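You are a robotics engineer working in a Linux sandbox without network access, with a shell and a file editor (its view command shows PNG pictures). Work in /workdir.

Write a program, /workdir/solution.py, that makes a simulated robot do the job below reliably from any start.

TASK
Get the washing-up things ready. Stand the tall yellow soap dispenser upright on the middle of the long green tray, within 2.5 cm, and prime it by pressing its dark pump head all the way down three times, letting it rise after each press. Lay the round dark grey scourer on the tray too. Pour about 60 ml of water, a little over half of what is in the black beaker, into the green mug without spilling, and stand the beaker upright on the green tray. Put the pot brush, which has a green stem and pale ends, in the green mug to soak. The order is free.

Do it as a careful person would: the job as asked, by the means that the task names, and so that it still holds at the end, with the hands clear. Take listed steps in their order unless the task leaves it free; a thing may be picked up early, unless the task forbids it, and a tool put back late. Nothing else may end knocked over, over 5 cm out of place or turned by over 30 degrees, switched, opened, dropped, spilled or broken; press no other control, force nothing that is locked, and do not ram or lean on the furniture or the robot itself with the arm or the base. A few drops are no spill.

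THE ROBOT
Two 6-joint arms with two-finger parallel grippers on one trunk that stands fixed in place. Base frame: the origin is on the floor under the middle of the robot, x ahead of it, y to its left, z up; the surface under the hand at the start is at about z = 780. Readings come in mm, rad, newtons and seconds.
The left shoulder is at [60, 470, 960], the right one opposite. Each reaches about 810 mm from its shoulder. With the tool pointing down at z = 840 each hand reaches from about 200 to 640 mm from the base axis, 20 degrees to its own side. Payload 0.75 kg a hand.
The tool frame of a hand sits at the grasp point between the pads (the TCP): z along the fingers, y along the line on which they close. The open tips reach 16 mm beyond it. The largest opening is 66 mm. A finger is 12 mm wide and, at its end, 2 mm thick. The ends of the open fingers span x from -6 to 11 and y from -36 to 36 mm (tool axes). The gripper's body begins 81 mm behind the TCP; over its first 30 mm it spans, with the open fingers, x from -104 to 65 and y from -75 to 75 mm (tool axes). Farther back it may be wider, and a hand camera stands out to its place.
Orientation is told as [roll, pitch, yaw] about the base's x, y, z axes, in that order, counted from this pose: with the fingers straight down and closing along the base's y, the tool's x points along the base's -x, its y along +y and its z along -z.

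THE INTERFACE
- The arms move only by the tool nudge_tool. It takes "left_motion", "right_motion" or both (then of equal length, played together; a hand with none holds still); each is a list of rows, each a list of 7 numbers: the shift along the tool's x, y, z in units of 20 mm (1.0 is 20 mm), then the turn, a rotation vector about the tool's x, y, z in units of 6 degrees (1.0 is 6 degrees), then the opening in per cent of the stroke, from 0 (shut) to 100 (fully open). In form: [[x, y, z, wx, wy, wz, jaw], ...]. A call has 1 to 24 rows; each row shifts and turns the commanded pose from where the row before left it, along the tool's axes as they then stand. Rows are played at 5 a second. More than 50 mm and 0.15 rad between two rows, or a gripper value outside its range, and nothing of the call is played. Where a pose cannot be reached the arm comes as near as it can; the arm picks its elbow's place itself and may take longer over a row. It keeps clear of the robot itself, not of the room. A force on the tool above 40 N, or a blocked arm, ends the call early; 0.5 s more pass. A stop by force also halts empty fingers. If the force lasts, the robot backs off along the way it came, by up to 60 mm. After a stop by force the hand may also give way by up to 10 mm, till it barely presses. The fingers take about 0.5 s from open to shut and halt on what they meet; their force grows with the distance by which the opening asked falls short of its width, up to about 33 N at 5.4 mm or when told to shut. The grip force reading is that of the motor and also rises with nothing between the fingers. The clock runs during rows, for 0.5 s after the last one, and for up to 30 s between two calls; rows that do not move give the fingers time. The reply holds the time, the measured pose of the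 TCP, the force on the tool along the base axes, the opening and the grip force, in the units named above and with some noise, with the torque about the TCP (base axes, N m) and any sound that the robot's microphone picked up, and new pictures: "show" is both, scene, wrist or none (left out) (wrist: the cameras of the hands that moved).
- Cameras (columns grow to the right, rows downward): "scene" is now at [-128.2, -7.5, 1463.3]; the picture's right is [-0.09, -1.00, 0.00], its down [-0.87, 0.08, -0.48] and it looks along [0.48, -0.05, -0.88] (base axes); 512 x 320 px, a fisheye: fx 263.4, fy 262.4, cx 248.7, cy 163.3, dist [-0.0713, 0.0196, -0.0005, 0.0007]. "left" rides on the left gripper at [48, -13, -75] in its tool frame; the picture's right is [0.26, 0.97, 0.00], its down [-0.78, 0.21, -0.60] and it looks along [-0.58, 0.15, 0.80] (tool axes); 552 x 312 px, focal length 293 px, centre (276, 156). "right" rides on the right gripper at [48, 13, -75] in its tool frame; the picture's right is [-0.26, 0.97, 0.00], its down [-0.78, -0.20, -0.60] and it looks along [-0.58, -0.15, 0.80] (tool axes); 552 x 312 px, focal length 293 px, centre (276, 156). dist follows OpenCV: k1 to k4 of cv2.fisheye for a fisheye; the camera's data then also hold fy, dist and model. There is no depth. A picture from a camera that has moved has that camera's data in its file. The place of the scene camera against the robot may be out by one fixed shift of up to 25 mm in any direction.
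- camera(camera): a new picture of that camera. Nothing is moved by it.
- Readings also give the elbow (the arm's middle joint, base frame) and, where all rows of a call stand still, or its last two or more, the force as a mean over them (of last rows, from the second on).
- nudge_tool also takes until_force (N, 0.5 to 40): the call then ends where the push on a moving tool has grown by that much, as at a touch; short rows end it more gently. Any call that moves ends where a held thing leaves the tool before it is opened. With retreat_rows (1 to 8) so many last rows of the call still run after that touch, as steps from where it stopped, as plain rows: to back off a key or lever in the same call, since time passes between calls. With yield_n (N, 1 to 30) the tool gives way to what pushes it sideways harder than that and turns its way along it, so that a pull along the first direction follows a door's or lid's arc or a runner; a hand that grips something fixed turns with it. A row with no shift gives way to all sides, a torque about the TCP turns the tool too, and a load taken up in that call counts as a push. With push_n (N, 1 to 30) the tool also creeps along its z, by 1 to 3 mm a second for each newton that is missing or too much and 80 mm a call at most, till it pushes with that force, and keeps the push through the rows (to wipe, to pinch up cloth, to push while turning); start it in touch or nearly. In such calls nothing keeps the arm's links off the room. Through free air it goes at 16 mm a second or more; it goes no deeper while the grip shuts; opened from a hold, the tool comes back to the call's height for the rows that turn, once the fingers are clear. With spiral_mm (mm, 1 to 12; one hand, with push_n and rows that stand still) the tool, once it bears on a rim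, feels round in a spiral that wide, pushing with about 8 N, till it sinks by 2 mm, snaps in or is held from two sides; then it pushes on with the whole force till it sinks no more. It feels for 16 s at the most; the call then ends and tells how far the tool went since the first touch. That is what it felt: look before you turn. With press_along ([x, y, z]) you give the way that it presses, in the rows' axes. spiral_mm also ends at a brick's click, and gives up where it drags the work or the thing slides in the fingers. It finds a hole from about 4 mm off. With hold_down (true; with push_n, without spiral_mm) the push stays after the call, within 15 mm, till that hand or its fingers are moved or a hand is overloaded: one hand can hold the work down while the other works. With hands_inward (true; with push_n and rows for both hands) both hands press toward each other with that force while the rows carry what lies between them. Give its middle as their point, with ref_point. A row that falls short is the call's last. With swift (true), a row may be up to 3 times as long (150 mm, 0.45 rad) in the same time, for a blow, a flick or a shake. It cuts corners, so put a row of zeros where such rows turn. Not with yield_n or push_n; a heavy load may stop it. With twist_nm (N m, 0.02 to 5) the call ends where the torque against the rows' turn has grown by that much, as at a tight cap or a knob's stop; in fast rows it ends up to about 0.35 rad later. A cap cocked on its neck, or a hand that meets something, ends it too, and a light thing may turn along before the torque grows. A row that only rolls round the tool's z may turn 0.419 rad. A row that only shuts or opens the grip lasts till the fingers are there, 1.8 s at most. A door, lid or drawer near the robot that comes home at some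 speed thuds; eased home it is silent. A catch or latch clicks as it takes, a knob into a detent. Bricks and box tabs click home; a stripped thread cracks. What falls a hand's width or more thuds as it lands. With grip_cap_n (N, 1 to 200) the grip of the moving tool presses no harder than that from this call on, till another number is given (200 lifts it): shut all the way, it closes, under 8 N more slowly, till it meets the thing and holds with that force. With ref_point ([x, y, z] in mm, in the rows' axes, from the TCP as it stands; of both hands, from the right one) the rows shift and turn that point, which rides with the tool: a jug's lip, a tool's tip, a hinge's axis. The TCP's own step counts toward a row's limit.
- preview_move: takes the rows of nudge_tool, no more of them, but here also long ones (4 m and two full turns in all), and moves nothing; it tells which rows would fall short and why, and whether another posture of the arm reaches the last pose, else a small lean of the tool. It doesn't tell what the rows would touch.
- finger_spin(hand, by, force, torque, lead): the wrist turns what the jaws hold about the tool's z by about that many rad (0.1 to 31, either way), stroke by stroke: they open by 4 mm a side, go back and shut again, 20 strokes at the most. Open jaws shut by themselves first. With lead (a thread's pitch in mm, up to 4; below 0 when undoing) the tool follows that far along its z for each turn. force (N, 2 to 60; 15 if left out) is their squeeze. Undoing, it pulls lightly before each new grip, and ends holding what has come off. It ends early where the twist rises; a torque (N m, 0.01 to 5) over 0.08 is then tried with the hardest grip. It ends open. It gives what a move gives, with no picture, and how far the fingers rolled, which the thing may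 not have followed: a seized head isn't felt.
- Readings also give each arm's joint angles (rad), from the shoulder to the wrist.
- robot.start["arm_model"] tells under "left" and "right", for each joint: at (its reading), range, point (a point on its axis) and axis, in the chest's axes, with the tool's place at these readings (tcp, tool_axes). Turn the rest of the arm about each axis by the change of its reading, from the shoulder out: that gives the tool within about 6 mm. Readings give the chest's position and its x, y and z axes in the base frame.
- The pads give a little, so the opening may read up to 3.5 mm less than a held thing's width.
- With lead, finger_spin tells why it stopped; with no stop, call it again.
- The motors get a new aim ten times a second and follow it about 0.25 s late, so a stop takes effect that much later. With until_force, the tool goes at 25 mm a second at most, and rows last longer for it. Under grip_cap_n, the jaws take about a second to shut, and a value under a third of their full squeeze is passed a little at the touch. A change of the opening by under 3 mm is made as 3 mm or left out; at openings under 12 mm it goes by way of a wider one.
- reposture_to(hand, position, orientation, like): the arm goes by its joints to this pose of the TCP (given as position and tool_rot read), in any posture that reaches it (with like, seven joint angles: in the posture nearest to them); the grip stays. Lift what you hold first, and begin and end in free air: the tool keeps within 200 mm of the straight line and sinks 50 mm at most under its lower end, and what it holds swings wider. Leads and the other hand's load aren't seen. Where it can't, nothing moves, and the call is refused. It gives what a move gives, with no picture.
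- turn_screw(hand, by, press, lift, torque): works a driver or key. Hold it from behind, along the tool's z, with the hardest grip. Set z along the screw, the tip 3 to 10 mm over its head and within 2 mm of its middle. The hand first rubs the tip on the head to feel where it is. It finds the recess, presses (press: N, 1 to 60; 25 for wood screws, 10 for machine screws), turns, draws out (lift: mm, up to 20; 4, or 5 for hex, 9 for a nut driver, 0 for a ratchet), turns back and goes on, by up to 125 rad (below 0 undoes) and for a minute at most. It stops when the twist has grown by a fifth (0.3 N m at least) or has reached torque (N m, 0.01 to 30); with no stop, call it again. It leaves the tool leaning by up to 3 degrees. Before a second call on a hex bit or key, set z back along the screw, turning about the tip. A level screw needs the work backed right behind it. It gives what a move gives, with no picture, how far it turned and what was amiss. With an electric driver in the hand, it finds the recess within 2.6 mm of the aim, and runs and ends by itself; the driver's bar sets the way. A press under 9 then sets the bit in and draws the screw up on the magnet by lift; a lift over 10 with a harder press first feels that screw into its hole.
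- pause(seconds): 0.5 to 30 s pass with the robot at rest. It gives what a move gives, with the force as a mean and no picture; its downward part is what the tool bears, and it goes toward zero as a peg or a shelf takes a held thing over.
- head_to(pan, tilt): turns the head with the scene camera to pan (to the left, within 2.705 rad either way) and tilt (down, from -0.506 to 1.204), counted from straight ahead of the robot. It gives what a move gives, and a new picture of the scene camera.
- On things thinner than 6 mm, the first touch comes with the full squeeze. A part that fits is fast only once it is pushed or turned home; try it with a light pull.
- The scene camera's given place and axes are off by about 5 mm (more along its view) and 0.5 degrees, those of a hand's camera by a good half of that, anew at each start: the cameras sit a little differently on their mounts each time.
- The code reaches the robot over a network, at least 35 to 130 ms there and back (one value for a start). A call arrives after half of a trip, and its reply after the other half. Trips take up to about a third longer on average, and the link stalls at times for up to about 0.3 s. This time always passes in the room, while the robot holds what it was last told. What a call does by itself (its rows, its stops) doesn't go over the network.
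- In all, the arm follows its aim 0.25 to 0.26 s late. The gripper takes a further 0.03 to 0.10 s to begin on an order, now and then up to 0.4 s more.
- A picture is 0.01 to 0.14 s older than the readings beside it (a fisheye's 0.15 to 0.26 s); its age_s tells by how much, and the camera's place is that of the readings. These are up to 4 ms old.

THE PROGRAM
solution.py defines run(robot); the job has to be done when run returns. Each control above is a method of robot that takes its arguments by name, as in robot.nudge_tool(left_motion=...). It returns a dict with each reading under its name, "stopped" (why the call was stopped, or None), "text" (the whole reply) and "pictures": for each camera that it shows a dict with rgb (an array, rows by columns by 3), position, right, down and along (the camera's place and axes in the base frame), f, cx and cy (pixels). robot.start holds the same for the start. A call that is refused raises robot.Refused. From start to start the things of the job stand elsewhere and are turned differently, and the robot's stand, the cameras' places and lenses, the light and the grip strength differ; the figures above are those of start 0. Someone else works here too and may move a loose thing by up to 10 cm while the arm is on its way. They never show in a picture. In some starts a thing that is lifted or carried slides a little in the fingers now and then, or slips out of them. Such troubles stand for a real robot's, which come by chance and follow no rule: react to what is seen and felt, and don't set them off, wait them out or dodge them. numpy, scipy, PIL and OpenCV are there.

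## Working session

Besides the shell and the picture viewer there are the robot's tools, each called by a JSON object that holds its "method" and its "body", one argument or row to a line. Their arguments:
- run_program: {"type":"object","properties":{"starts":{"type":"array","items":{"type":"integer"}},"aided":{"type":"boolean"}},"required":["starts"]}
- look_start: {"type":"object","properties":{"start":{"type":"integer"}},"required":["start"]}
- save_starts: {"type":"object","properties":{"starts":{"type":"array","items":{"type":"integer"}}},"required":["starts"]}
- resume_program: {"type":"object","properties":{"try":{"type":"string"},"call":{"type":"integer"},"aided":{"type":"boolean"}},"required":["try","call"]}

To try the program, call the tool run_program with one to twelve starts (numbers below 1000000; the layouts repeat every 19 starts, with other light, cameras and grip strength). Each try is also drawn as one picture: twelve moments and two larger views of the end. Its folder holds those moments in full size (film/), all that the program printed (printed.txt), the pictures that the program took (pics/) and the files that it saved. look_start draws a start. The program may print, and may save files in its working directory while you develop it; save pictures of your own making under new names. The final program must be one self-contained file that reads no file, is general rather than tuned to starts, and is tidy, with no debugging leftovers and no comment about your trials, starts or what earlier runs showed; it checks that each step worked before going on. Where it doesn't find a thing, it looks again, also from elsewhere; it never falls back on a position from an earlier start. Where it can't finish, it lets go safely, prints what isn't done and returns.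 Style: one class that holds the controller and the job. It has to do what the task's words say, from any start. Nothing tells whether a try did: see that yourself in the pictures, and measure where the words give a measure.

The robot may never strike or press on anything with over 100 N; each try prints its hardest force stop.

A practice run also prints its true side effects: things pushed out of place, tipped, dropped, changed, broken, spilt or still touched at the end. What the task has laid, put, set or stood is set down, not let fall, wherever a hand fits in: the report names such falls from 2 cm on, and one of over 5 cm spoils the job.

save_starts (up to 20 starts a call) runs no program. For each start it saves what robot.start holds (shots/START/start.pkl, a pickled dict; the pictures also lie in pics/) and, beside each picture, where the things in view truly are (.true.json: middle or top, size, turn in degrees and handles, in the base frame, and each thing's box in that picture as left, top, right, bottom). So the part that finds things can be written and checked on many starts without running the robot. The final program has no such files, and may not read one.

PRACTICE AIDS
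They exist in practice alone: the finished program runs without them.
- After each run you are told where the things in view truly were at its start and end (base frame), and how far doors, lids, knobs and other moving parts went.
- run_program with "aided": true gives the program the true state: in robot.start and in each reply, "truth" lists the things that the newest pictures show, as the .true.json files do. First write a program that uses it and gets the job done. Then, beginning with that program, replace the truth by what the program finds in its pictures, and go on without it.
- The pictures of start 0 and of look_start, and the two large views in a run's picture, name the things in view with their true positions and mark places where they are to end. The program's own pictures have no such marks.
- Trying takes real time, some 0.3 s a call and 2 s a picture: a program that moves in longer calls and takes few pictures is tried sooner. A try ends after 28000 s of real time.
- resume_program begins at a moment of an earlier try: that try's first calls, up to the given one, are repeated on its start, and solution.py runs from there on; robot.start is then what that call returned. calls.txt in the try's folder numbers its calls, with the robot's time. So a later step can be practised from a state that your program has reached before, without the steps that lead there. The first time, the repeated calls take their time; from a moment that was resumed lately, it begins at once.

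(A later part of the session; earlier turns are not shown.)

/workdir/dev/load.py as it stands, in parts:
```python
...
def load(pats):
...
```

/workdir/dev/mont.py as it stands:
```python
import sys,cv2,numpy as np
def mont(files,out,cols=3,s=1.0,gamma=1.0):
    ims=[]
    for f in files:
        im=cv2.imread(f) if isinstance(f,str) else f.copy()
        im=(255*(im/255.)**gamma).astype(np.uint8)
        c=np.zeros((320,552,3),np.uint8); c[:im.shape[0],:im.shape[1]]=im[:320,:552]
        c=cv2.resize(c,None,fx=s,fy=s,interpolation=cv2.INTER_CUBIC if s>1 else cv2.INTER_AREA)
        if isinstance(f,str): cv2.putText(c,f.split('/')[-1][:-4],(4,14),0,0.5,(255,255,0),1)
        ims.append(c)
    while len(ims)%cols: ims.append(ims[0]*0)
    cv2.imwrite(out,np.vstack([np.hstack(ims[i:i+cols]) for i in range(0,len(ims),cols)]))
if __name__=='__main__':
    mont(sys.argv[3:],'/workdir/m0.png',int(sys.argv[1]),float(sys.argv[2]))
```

```bash
cd /workdir; cat dev/hlog.py; ls runs/041_start23 | head -30; cat runs/041_start23/printed.txt; sed -n 1,120p runs/041_start23/log.txt | cut -c1-220
```

```text
# ---- development wrapper (logs, pictures); not part of the final program
import pickle, time, traceback, os
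np.set_printoptions(precision=1, suppress=True, linewidth=220)
TN={'soap dispenser':'dispenser','sponge tray':'tray','tea mug':'mug','beaker':'beaker','pot brush':'brush','steel scourer':'scourer','soap pump':'pump'}
class Spy:
    def __init__(s,robot): s.r=robot; s.start=robot.start; s.Refused=robot.Refused; s.calls=[]; s.truth={}; s.n=0; s.see(robot.start)
    def see(s,rep):
        for t in rep.get('truth',[]):
            if t['name'] in TN: s.truth[TN[t['name']]]=t
    def __getattr__(s,k):
        def f(**kw):
            rep=getattr(s.r,k)(**kw); s.n+=1; s.see(rep); s.last=rep
            s.calls.append((k,kw,{a:b for a,b in rep.items() if a not in('pictures',)}))
            if rep.get('stopped') or any('out of reach' in a for a in rep): LOG('  STOP',rep.get('stopped'),[a for a in rep if 'out of reach' in a]); NOTE.append(f"stop@{s.n}:{str(rep.get('stopped'))[:12]}")
            snd=[l for l in rep.get('text','').split('\n') if 'sound' in l or 'heard' in l]
            if snd: LOG('  SOUND',snd); NOTE.append(f'sound@{s.n}')
            watch(rep)
            return rep
        return f
PREV={}
def watch(rep):
    w=W[0]
    if w is None: return
    keep=w.readings
    if 'left_position' in rep: w.readings=rep
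    for t in rep.get('truth',[]):
        n=TN.get(t['name'])
        if n=='brush' and n not in w.things: n='fallen brush'
        if n not in w.things: continue
        h=w.things[n].hand; c=np.array(t['centre'],float); tilt=t.get('tilt',0)
        if h: c=transform(np.linalg.inv(w.tool(h)),c[None])[0] if 0 else c-transform(w.stance(n),np.array([[0,0,HEIGHT[n]/2]]))[0]; tilt=tilt-np.arccos(min(w.stance(n)[2,2],1))/DEG
        p=PREV.get(n)
        if h and p and p[0]!=h: p=PREV[n]=(h,p[1]-transform(w.stance(n),np.array([[0,0,HEIGHT[n]/2]]))[0]*[1,1,0]-[0,0,w.table_top()+w.things[n].lift+HEIGHT[n]/2],0)
        if p is None or p[0]!=h: PREV[n]=(h,c,tilt); continue
        if np.linalg.norm(c-p[1])>(7 if h else 3) or abs(tilt-p[2])>5:
            LOG('  TRUE',n,'in hand' if h else 'loose',c-p[1],'tilt',float(tilt),'w',rep.get(str(h)+'_width'),'z',float(t['centre'][2]-TABLE-HEIGHT[n]/2)); PREV[n]=(h,c,tilt)
            if np.linalg.norm(c-p[1])>9: NOTE.append(f"{'slid' if h else 'moved'}:{n[:3]}@{w.robot.n}:{np.linalg.norm(c-p[1]):.0f}")
    w.readings=keep
LINES=[]; NOTE=[]; W=[None]
def LOG(*a): LINES.append(f'{W[0].robot.n:3d} '+' '.join(f'{x:.1f}' if isinstance(x,float) else str(x) for x in a))
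def tpos(t,n):
    c=np.array(t['centre'][:2],float); y=t['yaw']*DEG
    return c-15*np.array([np.cos(y),np.sin(y)])*(n=='mug')
def overlay(w,view):
    im=np.uint8(255*(view.rgb[...,::-1]/255)**.75).copy(); cam=w.camera_pose(view,w.state)
    e=np.uint8(view.owner==len(PARTS)); im[(e-cv2.erode(e,None))>0]=(0,0,255)
    for n in w.things:
        if not w.things[n].found: continue
        for use in('find','turn'):
            for col,P,N,m in w.outline(view,cam,n,w.stance(n),use,70):
                u,d=project(view,cam,P)
                for p,v in zip(u,w.in_sight(view,n,u,d)):
                    if v: im[int(p[1]+.5),int(p[0]+.5)]=(255,255,0) if n in view.seen else (255,0,255)
    return im
class Dev(WashingUp):
    def look(s,camera):
        before={n:place_of(s.stance(n)) for n in s.standing()}
        v=super().look(camera); cam=s.camera_pose(v,s.state); T=s.robot.truth
        sc=' '.join('%s%s%.2f/%.1f'%(n[:3],' ' if n in v.seen else '!',*m) for n in s.standing() for m in [s.match(v,cam,n,s.stance(n))] if m[1]>.2)
        mv=[f'{n} {place_of(s.stance(n))-before[n]}' for n in before if n in s.things and np.linalg.norm(place_of(s.stance(n))-before[n])>9]
        err=''
        if all(n.split()[-1] in T and s.things[n].found for n in s.things):
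            E={n:place_of(s.stance(n))[:2]-tpos(T[n.split()[-1]],n) for n in s.things}; m=np.median(list(E.values()),0); err=' | '+' '.join(f'{n[:3]}{e-m}' for n,e in E.items() if np.linalg.norm(e-m)>4 or s.things[n].hand)
        LOG('look',camera,sc,err,*(['MOVED',mv] if mv else []))
        os.makedirs('ov',exist_ok=True); cv2.imwrite(f'ov/{s.robot.n:03d}_{camera}.jpg',overlay(s,v),[1,92])
        s.pics.append((s.robot.n,camera,s.robot.last,s.readings,s.state.copy(),s.doubt.copy(),{n:dict(vars(t)) for n,t in s.things.items()}))
        return v
    def sight_fingers(s,h):
        super().sight_fingers(h); LOG('seat',h,s.state[SLOT[h]][:3])
    def watch_grip(s,v,n):
        g=s.things[n].grip; a=s.stance(n); m=s.match(v,s.camera_pose(v,s.state),n,a); super().watch_grip(v,n)
        LOG('  grip',n,'%.2f/%.1f'%m,*([] if s.things[n].grip is g else ['CHANGED',place_of(s.stance(n)-a),to_vector(np.linalg.inv(a)@s.stance(n))[3:]/DEG]))
        if s.things[n].grip is not g: NOTE.append(f'regrip:{n[:3]}@{s.robot.n}')
    def water_in(s,v,n):
        r=super().water_in(v,n); LOG('water',n,r); NOTE.append(f'{n} {r and round(r,1)}ml'); return r
    def glide(s,hand,path,pace,free=True):
        r=super().glide(hand,path,pace,free); m=place_of(s.tool(hand)-s.pose_at(hand,np.atleast_2d(path)[-1]))
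        LOG(' glide',hand[0],len(path),'at',place_of(s.tool(hand)).round(),'miss',m,'q',(s.joints(hand)/DEG).round(),'w',s.readings[hand+'_width']); return r
    def sink(s,hand,step,reach):
        p=place_of(s.tool(hand)); o=[]
        try:
            for x in super().sink(hand,step,reach): o.append(round(float(x[2]),1)); yield x
        finally: LOG(' sink',o,'drift',place_of(s.tool(hand))-p,'z',float(place_of(s.stance(s.held_by(hand)))[2]-TABLE-s.state[SLOT['table']][0]) if s.held_by(hand) else '','F',s.readings[hand+'_force'])
    def set_jaw(s,hand,w):
        r=super().set_jaw(hand,w); LOG(' jaw',hand[0],w,r); return r
def dump(s,name):
    pickle.dump({k:v for k,v in vars(s).items() if k not in('robot','pics')},open(name,'wb'))
def restore(robot,name,cls=None):
    w=W[0]=(cls or Dev)(Spy(robot)); w.pics=[]; vars(w).update(pickle.load(open(name,'rb'))); return w
def finish(w):
    print(*NOTE,f'calls {w.robot.n} t {w.readings["t"]:.0f} cpu {time.process_time():.0f}')
    open('log.txt','w').write('\n'.join(LINES)+'\n'); pickle.dump((w.robot.calls,w.pics),open('log.pkl','wb'))
def wrap(k):
    def f(s,*a):
        if k in('pour','take_stock','put_down','pick_up'): os.makedirs('st',exist_ok=True); dump(s,f'st/{s.robot.n}_{k}.pkl')
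        d=[(f'{x.name if hasattr(x,"name") else ""} {x.hand} cost {x.cost:.1f} dip {np.arcsin(-x.grasp[2,2])/DEG:.0f}' if isinstance(x,SimpleNamespace) else x) for x in a if isinstance(x,(str,float,SimpleNamespace))]
        LOG(k.upper(),*d)
        if k=='bring': NOTE.append(a[0].name[:3]+a[0].hand[0].upper())
        try: return getattr(WashingUp,k)(s,*a)
        except Setback as e: LOG('SETBACK in',k,e); raise
    setattr(Dev,k,f)
for k in('bring','pick_up','put_down','pour','press','prime','seek','confirm','let_go','take_stock','set_aside','lower','examine'): wrap(k)
def run(robot):
    w=W[0]=Dev(Spy(robot)); w.pics=[]; t0=time.process_time()
    try: w.run()
    except Exception: LOG(traceback.format_exc()); print(traceback.format_exc()[-600:])
    finally:
        finish(w)
calls.txt
film
film.png
log.pkl
log.txt
ov
pics
printed.txt
solution.py
st
Trying again: the scourer is no longer where it was.
Not done: the dispenser is not in its place; the pump has been pressed 0 times.
disL slid:dis@26:20 regrip:dis@27 slid:dis@28:40 moved:tra@45:50 scoR moved:sco@73:59 moved:sco@75:10 beaL beaker 111.4ml mug 61.1ml bruR scoR moved:dis@213:65 calls 239 t 406 cpu 38
  4 look scene tra 0.91/0.8 dis 0.88/1.0 mug 0.80/0.9 bea 0.71/1.0 bru 0.73/1.0 sco 0.93/1.0  | bru[ 6.3 -2.1]
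  5 seat left [-1.2  2.8  2.6]
  6 seat right [ 0.1 -0.3 -0.3]
  7  glide l 1 at [ 367.  235. 1133.] miss [-0.7  0.9  1.1] q [ 37.   6.  68.   1. 104. -38.] w 66.1
  8 look left tra 0.91/0.5 dis 0.62/0.3 mug 0.79/1.0 bea 0.54/1.0 bru 0.82/0.9 sco 0.93/0.7  | 
  9  glide l 1 at [ 290.  470. 1180.] miss [ 0.1  0.4 -0.2] q [  1. -19.  87.  -2. 115.  -6.] w 66.1
 10  glide r 1 at [ 298. -166. 1131.] miss [ 0.4  0.1 -0. ] q [ 52.   6.  69.  -0. 103.   7.] w 66.1
 11 look right tra 0.91/1.0 dis 0.72/0.4 mug 0.79/1.0 bru 0.79/1.0 sco 0.97/0.6  | 
 12  glide r 1 at [ 289. -470. 1180.] miss [-1.   0.1 -0.2] q [  0. -21.  88.   2. 112.  -0.] w 66.1
 12 TAKE_STOCK
 13 look scene tra 0.94/0.8 dis 0.86/1.0 mug 0.80/0.8 bea 0.68/1.0 bru 0.89/1.0 sco 0.96/1.0  | 
 13 BRING dispenser left cost 0.0 dip 3
 14  glide l 1 at [ 512.  157. 1031.] miss [-0.  -1.1 -0.2] q [ 34.  36.  44.   1.  93. -23.] w 66.1
 15 look left tra 0.95/0.8 mug 0.54/0.2  | 
 15 EXAMINE left dispenser
 16  glide l 2 at [ 452.  331. 1066.] miss [0.2 1.2 0.7] q [20. 10. 76. -2. 94. -3.] w 66.1
 17 look left dis 0.76/1.0  | 
 17 PICK_UP dispenser left cost 0.0 dip 3
 19  glide l 3 at [474. 318. 985.] miss [-1.3 -0.3 -0.8] q [  40.   10.  136. -129.   66.  147.] w 66.1
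 20 look scene tra 0.95/0.8 mug 0.78/0.9 bea 0.68/1.0 bru 0.88/1.0 sco 0.96/1.0  | 
 21 look left   | 
 22  glide l 3 at [504. 322. 985.] miss [-0.4  0.5  0.3] q [  36.   13.  131. -132.   63.  147.] w 66.1
 23 look left   | 
 24  glide l 4 at [540. 326. 983.] miss [0.2 0.2 0.4] q [  31.   17.  125. -136.   60.  147.] w 66.1
 25  jaw l 0 22.8
 26   TRUE dispenser in hand [ -9.   -4.  -17.4] tilt 5.4 w 23.1 z -5.5
 26  glide l 3 at [ 541.  328. 1013.] miss [-0.3  1.9 -4.6] q [  31.   12.  124. -132.   56.  141.] w 23.1
 27   grip dispenser 0.47/0.3 CHANGED [ 10.5   1.3 -39. ] [ 1.2  2.8 -0. ]
 27 look scene tra 0.94/0.8 mug 0.78/0.9 bea 0.71/1.0 bru 0.89/1.0 sco 0.93/1.0  | dis[17.9  7.2]
 27 PUT_DOWN left
 28   TRUE dispenser in hand [-3.6 -1.7 39.3] tilt 5.8 w 23.1 z 34.5
 30  glide l 3 at [ 641.   53. 1065.] miss [-0.5  0.2 -5.6] q [ 45.  43.  58. -96.  35.  92.] w 23.1
 30 CONFIRM tray left
 31   grip dispenser 0.86/0.5
 31 look scene tra 0.93/0.6 mug 0.72/0.9 bea 0.70/1.0 bru 0.89/1.0 sco 0.93/1.0  | dis[10.8  4.4]
 32  glide l 1 at [ 640.   51. 1048.] miss [-1.9 -1.1 -5.6] q [  45.   43.   60. -100.   34.   97.] w 23.1
 32 LOWER left
 43  sink [8.7, 3.8, 4.0, 4.5, 4.5, 4.7, 2.4, 1.8, 0.1, 0.1, 0.1] drift [ -1.7  -0.1 -34.7] z -8.3 F [5.8, -4.5, 7.3]
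 44 LET_GO left
 45   TRUE tray loose [-49.  11.   0.] tilt 0.0 w None z 0.0
 45  jaw l 66 65.8
 46  glide l 6 at [ 574.   65. 1022.] miss [-0.2  0.7  3.8] q [  49.   34.   83. -114.   41.  116.] w 65.8
 48  glide l 2 at [ 289.  471. 1179.] miss [-0.8  1.5 -0.9] q [  0. -20.  87.  -2. 115.  -7.] w 65.8
 48 TAKE_STOCK
 49 look scene tra 0.96/0.5 dis!0.00/1.0 mug 0.75/0.8 bea 0.70/1.0 bru 0.85/1.0 sco 0.93/1.0  | dis[ 30.8 112. ] MOVED ['tray [-48.2   9.9  -0. ]']
 49 SEEK dispenser
 50  glide l 1 at [ 479.  130. 1080.] miss [-0.5  1.6 -1. ] q [40. 27. 50. -4. 88. -3.] w 65.8
 51 look left tra 0.63/0.4 dis!0.01/1.0 bru 0.44/0.3 sco 0.92/0.4  | dis[ 30.8 111.9]
 52  glide l 1 at [ 291.  468. 1179.] miss [ 0.8 -1.7 -0.7] q [  1. -19.  87.  -2. 115.  -6.] w 65.8
 53  glide l 1 at [ 298.  106. 1095.] miss [ 0.9 -1.1  0.3] q [ 57.  15.  64.  -2. 101.  -1.] w 65.8
 54 look left mug 0.77/0.9 bea 0.59/1.0 bru 0.84/1.0 sco 0.93/0.5  | dis[ 31.8 111.7]
 55  glide l 1 at [ 287.  469. 1180.] miss [-2.7 -0.7  0. ] q [  1. -20.  87.  -2. 115.  -6.] w 65.8
 56  glide l 1 at [ 273.  264. 1092.] miss [-0.7 -0.3 -2.4] q [ 45. -12.  98.  -3.  96.   2.] w 65.8
 57 look left tra 0.82/0.9 dis!0.01/0.9 mug 0.68/0.4 bea 0.74/0.6  | dis[ 31.7 112.1]
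 58  glide l 1 at [ 290.  470. 1181.] miss [ 0.4 -0.   0.9] q [  0. -20.  87.  -2. 115.  -6.] w 65.8
 59  glide r 1 at [ 274. -264. 1094.] miss [0.6 0.6 0.2] q [ 45. -13.  98.   1.  92.   9.] w 66.1
 60 look right tra 0.63/0.7 dis!-0.05/0.8 mug 0.42/0.4 bru 0.83/1.0 sco 0.95/0.7  | dis[ 33.  112.3]
 61  glide r 1 at [ 288. -468. 1179.] miss [-2.   1.7 -0.6] q [  1. -20.  87.   2. 112.   0.] w 66.1
 62  glide l 1 at [ 268.  332. 1094.] miss [-0.5  0.7 -0.3] q [ 35. -21. 105.  -3.  97.  29.] w 65.8
 63 look left bea 0.64/0.3  | dis[ 32.5 113.3]
 64  glide l 1 at [ 290.  471. 1179.] miss [ 0.3  0.7 -0.7] q [  0. -20.  87.  -2. 115.  -6.] w 65.8
 65  glide r 1 at [ 271. -343. 1093.] miss [-0.1 -0.5 -1.3] q [ 32. -22. 106.   1.  94.  36.] w 66.1
 66 look right sco 0.42/0.3  | dis[ 31.9 112.8]
 67  glide r 1 at [ 290. -471. 1181.] miss [ 0.1 -0.6  0.5] q [  1. -20.  87.   2. 112.   1.] w 66.1
 67 BRING scourer right cost 12.6 dip 32
 68  glide r 1 at [ 478. -150. 1032.] miss [1.1 0.8 0.8] q [ 36.  30.  53.   8.  88. -37.] w 66.1
 69 look right tra 0.63/1.0 dis!0.02/1.0 mug 0.57/0.5  | dis[ 33.2 114.4] sco[-4.  -1.6]
 69 EXAMINE right scourer
 70  glide r 1 at [ 446. -271.  952.] miss [ 0.6 -0.6 -0.5] q [28. 16. 89.  1. 71.  3.] w 66.1
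 71 look right sco 0.95/1.0  | dis[ 33.4 114.5] sco[-4.  -1.8]
 71 PICK_UP scourer right cost 10.0 dip 32
 73   TRUE scourer loose [ -9. -58.   0.] tilt 0.0 w None z 0.0
 73  glide r 2 at [ 501. -308.  841.] miss [ 0.6 -0.2  3. ] q [   3.   28.  119.   99.   45. -141.] w 66.1
 74 look scene tra 0.92/0.7 dis!-0.02/1.0 mug 0.74/0.8 bea 0.68/1.0 bru 0.88/1.0 sco!-0.00/0.8  | dis[ 33.5 113.7] sco[ 5.  56.4]
 75   TRUE scourer loose [ -1. -10.   0.] tilt 0.0 w None z 0.0
 75 look right tra!-0.04/0.3 dis!0.01/0.8 bru!0.15/0.3 sco 0.71/0.5  | dis[ 33.7 114.4] MOVED ['scourer [ -8.5 -66.7  -0.2]']
 75 SETBACK in pick_up the scourer is no longer where it was
 75 SETBACK in bring the scourer is no longer where it was
 77  glide r 1 at [ 289. -470. 1178.] miss [-1.  -0.5 -2.1] q [ -0. -19.  87.   2. 112.  -1.] w 66.1
 77 TAKE_STOCK
 78 look scene tra 0.91/0.7 dis!-0.02/1.0 mug 0.73/0.8 bea 0.67/1.0 bru 0.88/1.0 sco 0.87/1.0  | dis[ 33.7 114.5] sco[-5.2 -3.1]
 78 SEEK dispenser
 79  glide l 1 at [ 480.  128. 1082.] miss [0.8 0.3 1.2] q [40. 27. 50. -3. 88. -3.] w 65.8
 80 look left tra 0.70/0.5 dis!0.00/1.0 bru 0.60/0.3 sco 0.90/0.3  | dis[ 33.6 114.6] sco[-4.9 -2.9]
 81  glide l 1 at [ 290.  470. 1180.] miss [ 0.   0.3 -0.4] q [  0. -19.  87.  -2. 115.  -7.] w 65.8
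 82  glide r 1 at [ 274.  -67. 1093.] miss [-0.1 -0.7 -1. ] q [ 63.  21.  54.   1. 102.  26.] w 66.1
 83 look right tra 0.69/0.7 dis!-0.02/1.0 mug 0.74/0.8 bea 0.67/0.5 bru 0.62/0.2 sco 0.78/1.0  | dis[ 33.2 114.9]
 84  glide r 1 at [ 289. -469. 1181.] miss [-0.5  1.4  0.7] q [  0. -20.  86.   2. 112.  -1.] w 66.1
 85  glide l 1 at [ 263.  219. 1095.] miss [-0.1 -0.4  0.4] q [52. -8. 92. -3. 96. 25.] w 65.8
 86 look left tra 0.83/0.8 dis!0.00/1.0 bea 0.76/0.6  | dis[ 33.4 115.2]
 87  glide l 1 at [ 288.  470. 1179.] miss [-1.5  0.  -0.6] q [ -0. -20.  87.  -2. 115.  -7.] w 65.8
 88  glide r 1 at [ 274. -264. 1094.] miss [0.1 0.6 0.3] q [ 44. -13.  97.   1.  93.   9.] w 66.1
 89 look right tra 0.66/0.7 dis!-0.07/0.9 mug 0.37/0.4 bru 0.84/1.0  | dis[ 33.4 114.7] sco[-4.1 -1. ]
 90  glide r 1 at [ 289. -468. 1178.] miss [-0.7  1.6 -1.8] q [  1. -19.  87.   2. 112.  -0.] w 66.1
 91  glide l 1 at [ 269.  330. 1093.] miss [ 0.3 -0.6 -1.2] q [ 34. -21. 105.  -3.  97.  29.] w 65.8
 92 look left bea 0.68/0.3  | dis[ 33.1 115. ] sco[-4.2 -1. ]
 93  glide l 1 at [ 291.  470. 1179.] miss [ 0.8  0.3 -1.1] q [  0. -20.  87.  -2. 115.  -6.] w 65.8
 94  glide r 1 at [ 272. -342. 1095.] miss [0.5 0.3 1.2] q [ 32. -22. 105.   1.  94.  36.] w 66.1
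 95 look right sco 0.85/1.0  | dis[ 33.4 115. ] sco[-4.5 -1.2]
 96  glide r 1 at [ 289. -470. 1179.] miss [-1.3  0.4 -1.2] q [  0. -20.  87.   2. 112.  -0.] w 66.1
 96 BRING beaker left cost 2.3 dip 26
 97  glide l 1 at [ 469.  182. 1032.] miss [ 1.4 -2.1  2.4] q [35. 21. 67. -3. 84. -2.] w 65.8
 98 look left tra 0.97/0.7 dis!0.00/1.0  | dis[ 34.1 115.1] sco[-4.1 -1. ]
 98 EXAMINE left mug
 99  glide l 1 at [ 388.   70. 1031.] miss [-1.9 -0.4  2.1] q [ 50.  34.  46.  -1. 101. -22.] w 65.8
100 look left tra 0.85/0.6 mug 0.78/0.8 bru 0.89/1.0 sco 0.83/0.9  | dis[ 33.9 115.4] sco[-4.3 -0.6]
100 EXAMINE left beaker
101  glide l 1 at [307. 149. 979.] miss [ 0.1 -0.6 -2.1] q [52.  9. 94. -2. 78. -4.] w 65.8
102 look left tra 0.84/0.4 dis!-0.00/0.3 mug 0.76/0.9 bea 0.66/1.0 bru 0.81/0.8 sco 0.84/0.8  | dis[ 34.1 115.4] sco[-4.5 -0.2]
102 water beaker 111.4
102 PICK_UP beaker left cost 1.6 dip 26
104  glide l 2 at [385. 162. 851.] miss [-0.5  2.5 -0.9] q [  21.   30.  116.   83.   63. -148.] w 65.8
105 look scene tra 0.96/0.6 dis!-0.00/1.0 mug 0.74/0.8 bea 0.70/1.0 bru 0.90/1.0 sco 0.87/1.0  | dis[ 34.  115.5] sco[-4.6 -1.1]
106 look left tra 0.52/0.3 mug 0.71/0.3 bea 0.82/0.6  | dis[ 34.1 115.2] sco[-4.6 -1.2]
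107  glide l 3 at [383. 131. 838.] miss [ 0.4 -1.   0.4] q [  25.   34.  113.   87.   61. -149.] w 65.8
108 look left tra 0.38/0.3 mug!0.40/0.2 bea 0.74/0.5  | dis[ 34.  115.2] sco[-4.7 -1.3]
109  glide l 3 at [377. 102. 823.] miss [-1.1  0.5 -0. ] q [  29.   37.  111.   92.   59. -151.] w 65.8
110  jaw l 0 54.2
111  glide l 3 at [375. 102. 856.] miss [-2.2  0.2 -1.8] q [  29.   32.  112.   89.   58. -145.] w 54.2
112   grip beaker 0.68/0.6
```

View /workdir/runs/041_start23/film.png

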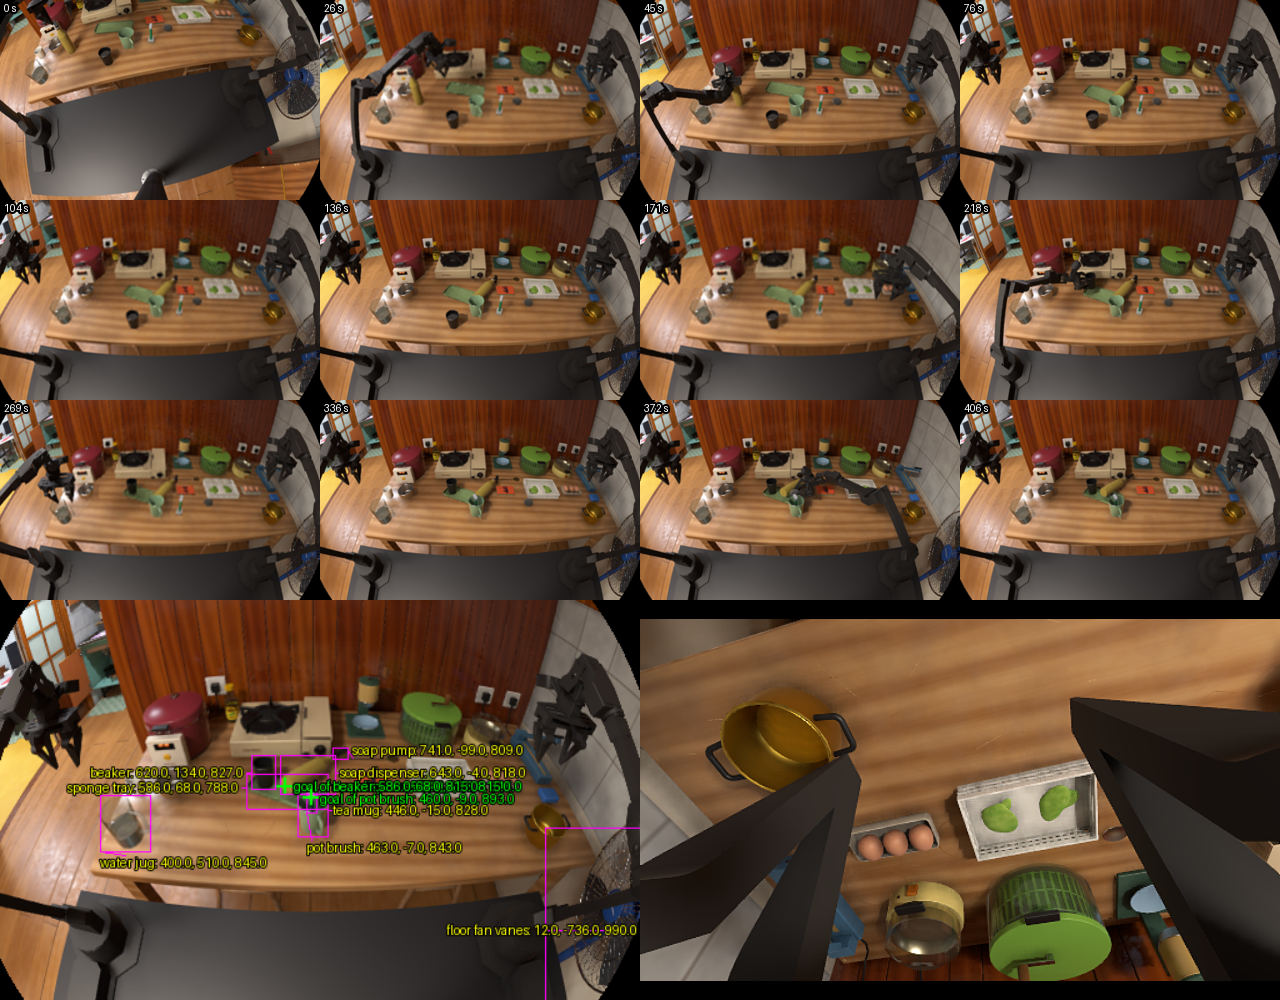

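```bash
cd /workdir; ls runs/041_start23/ov | head -20; python3 dev/mont.py 3 1.2 runs/041_start23/ov/0{17,20,21,23,27,31,49,51,57}_*.jpg; cat dev/calls.py; python3 dev/calls.py 041_start23 24 50 | cut -c1-250
```

```text
004_scene.jpg
008_left.jpg
011_right.jpg
013_scene.jpg
015_left.jpg
017_left.jpg
020_scene.jpg
021_left.jpg
023_left.jpg
027_scene.jpg
031_scene.jpg
049_scene.jpg
051_left.jpg
054_left.jpg
057_left.jpg
060_right.jpg
063_left.jpg
066_right.jpg
069_right.jpg
071_right.jpg
import pickle,sys,numpy as np
np.set_printoptions(precision=1,suppress=True,linewidth=200)
calls,pics=pickle.load(open(f'runs/{sys.argv[1]}/log.pkl','rb'))
for i in range(int(sys.argv[2]),int(sys.argv[3])+1):
    k,kw,r=calls[i-1]
    if k!='nudge_tool': print(i,k); continue
    h='left' if 'left_motion' in kw else 'right'; m=np.array(kw[h+'_motion'])
    print(i,h[0],len(m),'sum',(m[:,:3].sum(0)*20),'p',np.array(r[h+'_position']),'F',np.array(r[h+'_force']),'T',r[h+'_torque'],'w',r[h+'_width'],'q',(np.delete(r[h+'_joint angles'],2)*57.3).round(1),'STOP' if r['stopped'] else '')
24 l 8 sum [ 1.8  1.1 36.9] p [540.  320.7 989.9] F [-12.1   5.6   3.7] T [-0.01, -0.28, 0.27] w 66.1 q [  31.2   17.1  125.1 -135.8   60.3  146.9] 
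25 l 3 sum [ 0. -0.  0.] p [540.8 320.2 989.5] F [-11.1   5.3   5.1] T [-0.07, 0.24, -0.08] w 22.8 q [  31.2   17.3  124.9 -135.8   60.2  146.8] 
26 l 6 sum [-56.5  11.4  -0.9] p [ 540.6  323.2 1019.9] F [ -0.3  -0.3 -16.4] T [0.14, -0.41, 0.08] w 23.1 q [  31.    12.2  124.  -132.4   55.6  141.1] 
27 camera
28 l 11 sum [-25.5 -34.1 -14.1] p [ 528.8  289.  1059.7] F [-10.7  10.3  -1.9] T [0.02, 0.06, -0.36] w 23.1 q [  37.2    7.9  119.1 -119.7   53.2  127.4] 
29 l 10 sum [ -28.  -111.8   62.2] p [ 600.6  178.8 1064.7] F [-14.7  12.7  -3.9] T [0.09, -0.35, 0.26] w 23.1 q [  40.9   24.7   89.9 -108.7   45.1  110.8] 
30 l 10 sum [ -26.1 -118.9   46.6] p [ 640.7   54.6 1067.1] F [-18.4  18.2  -3.1] T [0.13, -0.26, 0.32] w 23.1 q [ 44.7  42.6  58.  -95.9  34.8  91.5] 
31 camera
32 l 3 sum [21.3 -2.5  0.7] p [ 639.3   52.8 1050.5] F [ 1.2 -3.2  2.9] T [-0.01, -0.1, 0.36] w 23.1 q [  44.7   43.1   60.3 -100.2   34.5   97.3] 
33 l 1 sum [ 9.1 -3.1 -1.1] p [ 638.9   52.3 1042. ] F [ 2.7 -0.7  1.9] T [-0.06, 0.18, -0.34] w 23.1 q [  44.8   43.6   60.8 -101.    34.6   98.4] 
34 l 1 sum [ 3.8 -0.6  0.3] p [ 639.1   51.6 1038.2] F [ 3.7 -2.3  1.8] T [-0.07, 0.15, -0.34] w 23.1 q [  44.8   43.9   61.  -101.8   34.7   99.4] 
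35 l 1 sum [ 3.8 -0.6  0.3] p [ 639.1   51.6 1034.3] F [ 1.9 -1.3  1.1] T [-0.1, 0.15, -0.33] w 23.1 q [  44.8   44.2   61.1 -102.4   34.8  100.1] 
36 l 1 sum [ 3.8 -0.7  0.3] p [ 638.8   52.1 1029.9] F [ 2.5 -1.6  1.9] T [-0.06, 0.19, -0.31] w 23.1 q [  44.8   44.4   61.6 -103.3   35.   101.1] 
37 l 1 sum [ 3.8 -0.7  0.3] p [ 639.4   51.5 1025.4] F [ 0.9 -0.1  1.8] T [-0.09, 0.18, -0.31] w 23.1 q [  44.8   44.8   61.7 -103.7   35.1  101.8] 
38 l 1 sum [ 3.8 -0.7  0.3] p [ 638.    51.9 1020.9] F [ 1.6 -3.5  0.1] T [-0.08, -0.12, 0.33] w 22.8 q [  44.8   44.8   62.6 -105.4   35.2  103.4] 
39 l 1 sum [ 3.8 -0.7  0.3] p [ 637.6   51.4 1018.6] F [ 1.3 -2.   2.3] T [-0.04, -0.05, 0.21] w 22.8 q [  44.8   44.9   63.  -106.3   35.1  104.5] 
40 l 1 sum [ 3.8 -0.7  0.3] p [ 637.3   51.  1016.9] F [ 2.9 -2.4  3.3] T [-0.05, 0.21, -0.2] w 22.8 q [  44.8   45.    63.3 -107.2   35.1  105.4] 
41 l 1 sum [ 3.8 -0.7  0.3] p [ 637.3   50.9 1016.9] F [ 2.4 -1.4  4.1] T [0.04, 0.31, -0.29] w 22.8 q [  44.8   45.1   63.4 -107.9   35.2  106.1] 
42 l 1 sum [ 3.8 -0.7  0.3] p [ 637.4   50.8 1016.9] F [ 2.8 -2.4  5.3] T [-0.03, 0.31, -0.28] w 22.8 q [  44.8   45.1   63.5 -108.8   35.4  107. ] 
43 l 1 sum [ 3.8 -0.7  0.3] p [ 637.2   51.4 1017. ] F [ 5.8 -4.5  7.3] T [-0.06, 0.31, -0.28] w 22.8 q [  44.8   45.2   63.8 -110.    35.8  108.4] 
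44 l 1 sum [-11.5   2.2  -0.9] p [ 636.9   51.5 1016.6] F [-1.6  0.8  1.7] T [-0.16, -0.3, 0.29] w 22.8 q [  44.9   45.1   63.6 -108.6   35.8  106.9] 
45 l 3 sum [0. 0. 0.] p [ 636.6   52.1 1014.1] F [-0.1 -0.2  0.9] T [0.08, -0.24, 0.23] w 65.8 q [  44.9   45.1   63.6 -107.3   35.7  105.6] 
46 l 10 sum [-26.9   5.2 -72.5] p [ 573.2   64.8 1027.5] F [ 14.9 -15.5  -5.1] T [-0.05, 0.3, -0.28] w 65.8 q [  49.    33.5   82.6 -113.9   41.4  115.9] 
47 l 15 sum [-68.7 303.5  -8.3] p [ 529.6  359.  1163. ] F [15.2 -9.4  4.5] T [-0.02, -0.21, -0.27] w 65.8 q [ 33.2   4.8  85.3 -61.2  69.6  57.2] 
48 l 15 sum [216.8 151.4 -26.9] p [ 283.2  476.7 1178.4] F [11.2 -2.3  7.4] T [0.09, -0.36, 0.05] w 65.8 q [  0.1 -19.7  87.1  -2.2 115.   -7. ] 
49 camera
50 l 16 sum [-320.6 -253.   117.2] p [ 476.9  136.5 1076.4] F [-17.4  15.1  -8.8] T [0.31, 0.22, 0.0] w 65.8 q [40.  26.9 50.1 -3.6 87.8 -2.9] 
```

View /workdir/m0.png

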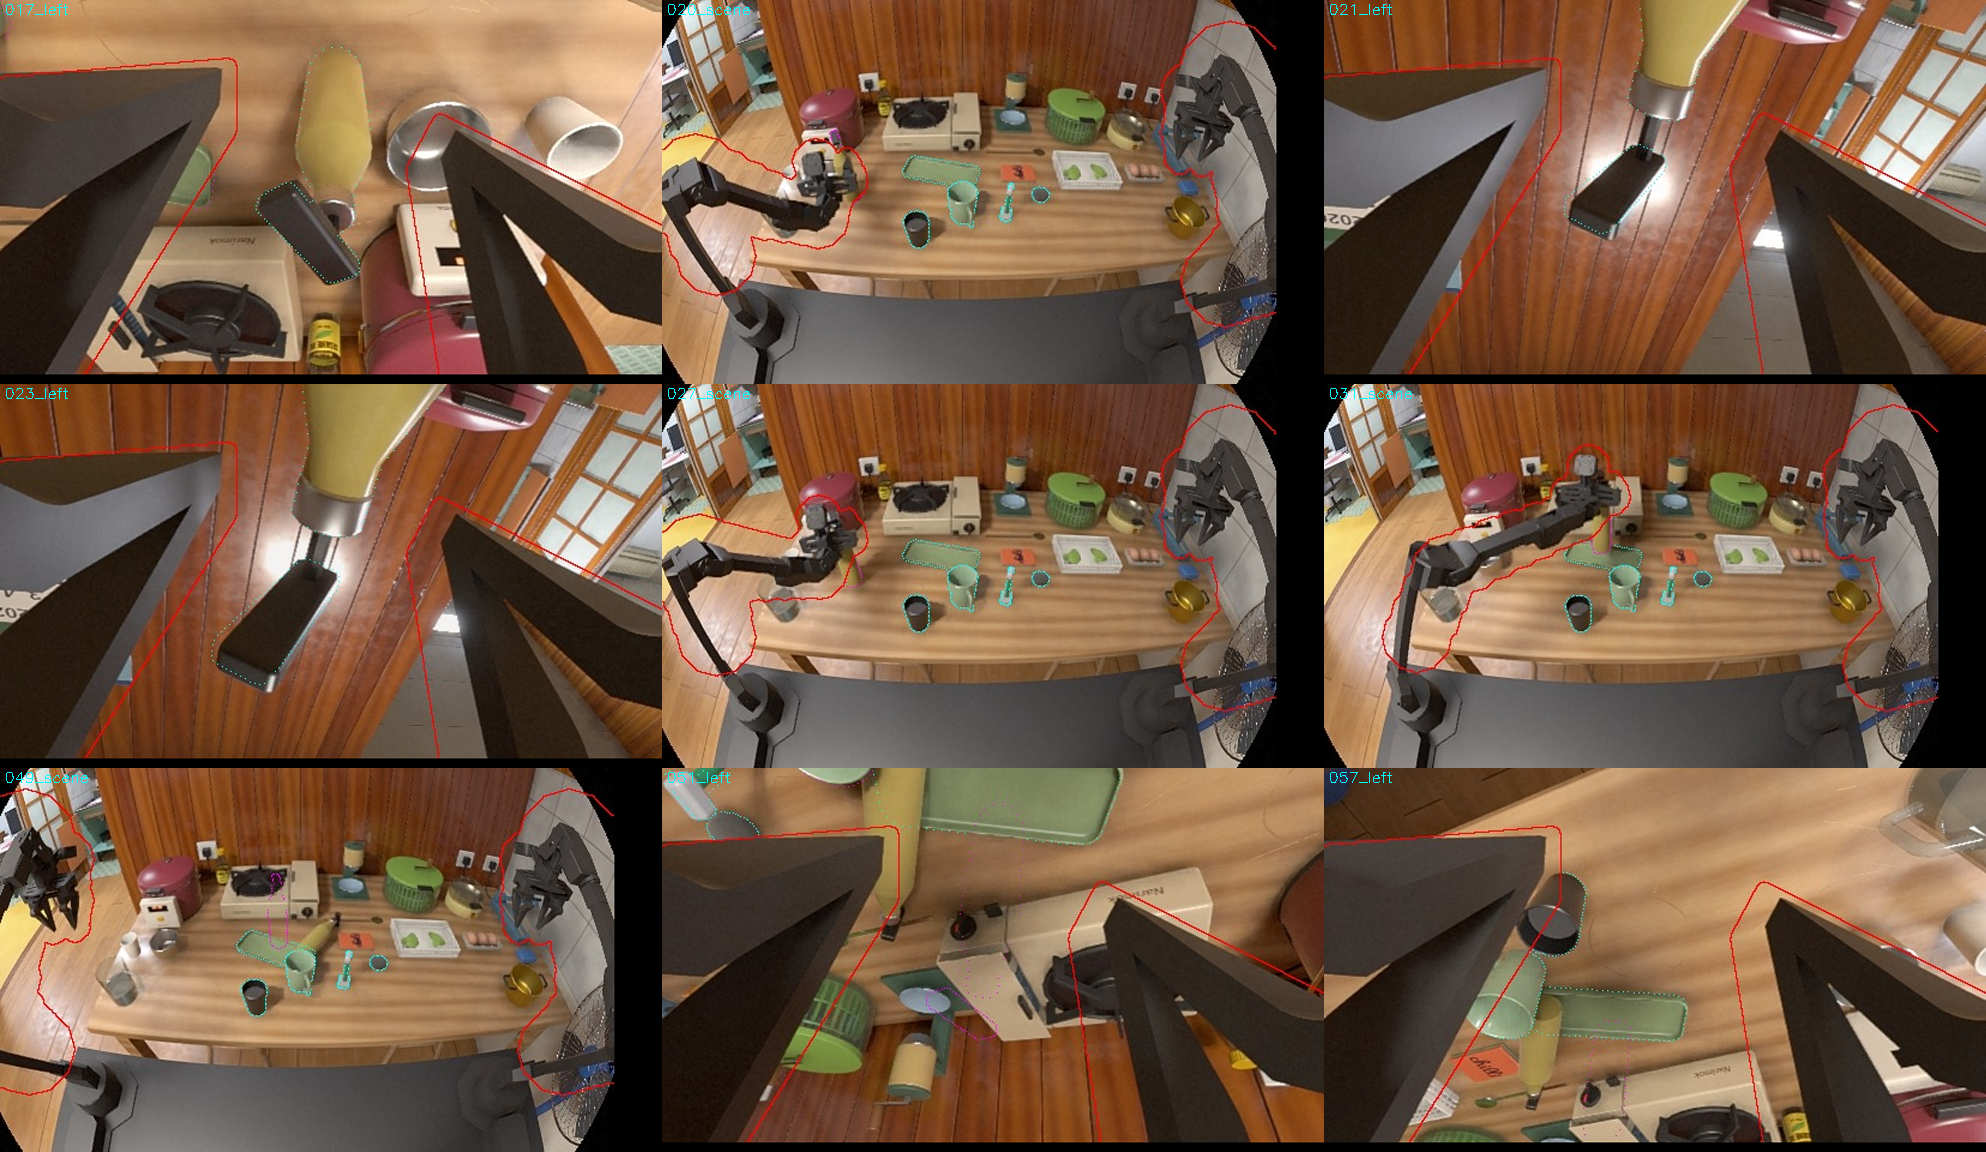

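```bash
cd /workdir; cat > dev/truth.py <<'EOF'
import pickle,sys,numpy as np
calls,pics=pickle.load(open(f'runs/{sys.argv[1]}/log.pkl','rb'))
names=sys.argv[4:]
for i in range(int(sys.argv[2]),int(sys.argv[3])+1):
    k,kw,r=calls[i-1]
    h='left' if 'left_motion' in kw else 'right' if 'right_motion' in kw else None
    print(i,k[:6],(h[0],r[h+'_position'],r[h+'_width'],r[h+'_grasp_force']) if h else '', [(t['name'][-6:],[round(c) for c in t['centre']],t.get('yaw'),t.get('tilt')) for t in r.get('truth',[]) if any(n in t['name'] for n in names)])
EOF
python3 dev/truth.py 041_start23 23 50 soap tray | cut -c1-260; cat dev/held.py
```

```text
23 camera  [('penser', [534, 330, 887], -63.0, 0), ('e tray', [635, 58, 788], 76.0, 0), ('p pump', [518, 322, 1024], None, None)]
24 nudge_ ('l', [540.0, 320.7, 989.9], 66.1, 0.1) [('penser', [534, 330, 887], -63.0, 0), ('e tray', [635, 58, 788], 76.0, 0), ('p pump', [518, 322, 1024], None, None)]
25 nudge_ ('l', [540.8, 320.2, 989.5], 22.8, 27.7) [('penser', [534, 329, 888], -64.0, 0), ('e tray', [635, 58, 788], 76.0, 0), ('p pump', [519, 321, 1024], None, None)]
26 nudge_ ('l', [540.6, 323.2, 1019.9], 23.1, 26.5) [('penser', [525, 326, 900], -63.0, 6), ('e tray', [635, 58, 788], 76.0, 0), ('p pump', [523, 325, 1038], None, None)]
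27 camera  [('penser', [525, 325, 900], -63.0, 6), ('e tray', [635, 58, 788], 76.0, 0), ('p pump', [523, 325, 1038], None, None)]
28 nudge_ ('l', [528.8, 289.0, 1059.7], 23.1, 27.7) [('penser', [511, 289, 940], -63.0, 7), ('e tray', [635, 58, 788], 76.0, 0), ('p pump', [512, 288, 1078], None, None)]
29 nudge_ ('l', [600.6, 178.8, 1064.7], 23.1, 26.8) [('penser', [580, 179, 947], -69.0, 9), ('e tray', [635, 58, 788], 76.0, 0), ('p pump', [585, 177, 1085], None, None)]
30 nudge_ ('l', [640.7, 54.6, 1067.1], 23.1, 26.7) [('penser', [621, 55, 953], -81.0, 9), ('e tray', [635, 58, 788], 76.0, 0), ('p pump', [625, 53, 1091], None, None)]
31 camera  [('penser', [621, 55, 953], -81.0, 9), ('e tray', [635, 58, 788], 76.0, 0), ('p pump', [625, 53, 1091], None, None)]
32 nudge_ ('l', [639.3, 52.8, 1050.5], 23.1, 27.0) [('penser', [619, 54, 936], -82.0, 9), ('e tray', [635, 58, 788], 76.0, 0), ('p pump', [623, 53, 1073], None, None)]
33 nudge_ ('l', [638.9, 52.3, 1042.0], 23.1, 26.8) [('penser', [618, 53, 927], -82.0, 9), ('e tray', [635, 58, 788], 76.0, 0), ('p pump', [623, 52, 1064], None, None)]
34 nudge_ ('l', [639.1, 51.6, 1038.2], 23.1, 27.0) [('penser', [618, 53, 923], -82.0, 10), ('e tray', [635, 58, 788], 76.0, 0), ('p pump', [623, 52, 1060], None, None)]
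35 nudge_ ('l', [639.1, 51.6, 1034.3], 23.1, 27.1) [('penser', [618, 53, 919], -82.0, 10), ('e tray', [635, 58, 788], 76.0, 0), ('p pump', [624, 51, 1057], None, None)]
36 nudge_ ('l', [638.8, 52.1, 1029.9], 23.1, 27.1) [('penser', [617, 53, 915], -82.0, 10), ('e tray', [635, 58, 788], 76.0, 0), ('p pump', [623, 52, 1052], None, None)]
37 nudge_ ('l', [639.4, 51.5, 1025.4], 23.1, 26.6) [('penser', [618, 53, 910], -82.0, 10), ('e tray', [635, 58, 788], 76.0, 0), ('p pump', [624, 51, 1048], None, None)]
38 nudge_ ('l', [638.0, 51.9, 1020.9], 22.8, 27.1) [('penser', [617, 54, 906], -82.0, 10), ('e tray', [635, 58, 788], 76.0, 0), ('p pump', [622, 52, 1043], None, None)]
39 nudge_ ('l', [637.6, 51.4, 1018.6], 22.8, 27.6) [('penser', [616, 53, 903], -82.0, 10), ('e tray', [635, 58, 788], 76.0, 0), ('p pump', [622, 52, 1041], None, None)]
40 nudge_ ('l', [637.3, 51.0, 1016.9], 22.8, 27.3) [('penser', [616, 53, 901], -82.0, 9), ('e tray', [635, 58, 788], 76.0, 0), ('p pump', [622, 51, 1039], None, None)]
41 nudge_ ('l', [637.3, 50.9, 1016.9], 22.8, 27.3) [('penser', [616, 53, 901], -82.0, 9), ('e tray', [635, 58, 788], 76.0, 0), ('p pump', [622, 51, 1039], None, None)]
42 nudge_ ('l', [637.4, 50.8, 1016.9], 22.8, 26.9) [('penser', [616, 53, 901], -82.0, 9), ('e tray', [635, 58, 788], 76.0, 0), ('p pump', [622, 51, 1039], None, None)]
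43 nudge_ ('l', [637.2, 51.4, 1017.0], 22.8, 27.0) [('penser', [616, 54, 901], -82.0, 9), ('e tray', [635, 58, 788], 76.0, 0), ('p pump', [622, 52, 1039], None, None)]
44 nudge_ ('l', [636.9, 51.5, 1016.6], 22.8, 26.5) [('penser', [616, 54, 901], -82.0, 9), ('e tray', [635, 58, 788], 76.0, 0), ('p pump', [621, 52, 1039], None, None)]
45 nudge_ ('l', [636.6, 52.1, 1014.1], 65.8, 0.0) [('penser', [597, -56, 824], 55.0, 87), ('e tray', [586, 69, 788], 65.0, 0), ('p pump', [710, -134, 813], None, None)]
46 nudge_ ('l', [573.2, 64.8, 1027.5], 65.8, 0.1) [('penser', [597, -56, 824], 55.0, 87), ('e tray', [586, 69, 788], 65.0, 0), ('p pump', [710, -134, 813], None, None)]
47 nudge_ ('l', [529.6, 359.0, 1163.0], 65.8, 0.1) [('penser', [597, -56, 824], 55.0, 87), ('e tray', [586, 69, 788], 65.0, 0), ('p pump', [710, -134, 813], None, None)]
48 nudge_ ('l', [283.2, 476.7, 1178.4], 65.8, 0.0) [('penser', [597, -56, 824], 55.0, 87), ('e tray', [586, 69, 788], 65.0, 0), ('p pump', [710, -134, 813], None, None)]
49 camera  [('penser', [597, -56, 824], 55.0, 87), ('e tray', [586, 69, 788], 65.0, 0), ('p pump', [710, -134, 813], None, None)]
50 nudge_ ('l', [476.9, 136.5, 1076.4], 65.8, 0.0) [('penser', [597, -56, 824], 55.0, 87), ('e tray', [586, 69, 788], 65.0, 0), ('p pump', [710, -134, 813], None, None)]
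import pickle,sys,glob,numpy as np
exec(open('/workdir/solution.py').read().split('# ---- development')[0])
np.set_printoptions(precision=1,suppress=True,linewidth=200)
TN={'soap dispenser':'dis','beaker':'bea','pot brush':'bru','steel scourer':'sco'}
# per hold: offset of the true centre in the read tool frame, call by call
for r in sys.argv[1:]:
    calls,pics=pickle.load(open(f'{r}/log.pkl','rb')); w=WashingUp(SimpleNamespace(start=calls[0][2])); cur={}
    for i,(k,kw,rep) in enumerate(calls,1):
        if 'left_position' not in rep or k!='nudge_tool': continue
        h='left' if 'left_motion' in kw else 'right'; w.readings=rep; jaw=kw[h+'_motion'][-1][6]
        T={TN[t['name']]:t for t in rep.get('truth',[]) if t['name'] in TN}
        P=w.read_pose(h)
        if jaw==0 and h not in cur and rep[h+'_width']>8 and T:
            n=min(T,key=lambda n:np.linalg.norm(np.array(T[n]['centre'][:2])-P[:2,3])); o=transform(np.linalg.inv(P),np.array([T[n]['centre']],float))[0]
            cur[h]=dict(n=n,i=i,t=rep['t'],o=o,w=rep[h+'_width'],f=rep[h+'_grasp_force'],ev=[])
        elif h in cur:
            c=cur[h]
            if jaw>0:
                print(r[-8:],c['n'],h[0],'calls',c['i'],i,'t %.0f+%.0f'%(c['t'],rep['t']-c['t']),'F',c['f'],*c['ev']); del cur[h]; continue
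            if c['n'] not in T: continue
            o=transform(np.linalg.inv(P),np.array([T[c['n']]['centre']],float))[0]
            if np.linalg.norm(o-c['o'])>4 or abs(rep[h+'_width']-c['w'])>.7:
                c['ev'].append(f"| @{i} +{rep['t']-c['t']:.0f}s d{P[:3,:3]@(o-c['o'])} w {c['w']}>{rep[h+'_width']} tilt {T[c['n']]['tilt']}"); c['o']=o; c['w']=rep[h+'_width']
```

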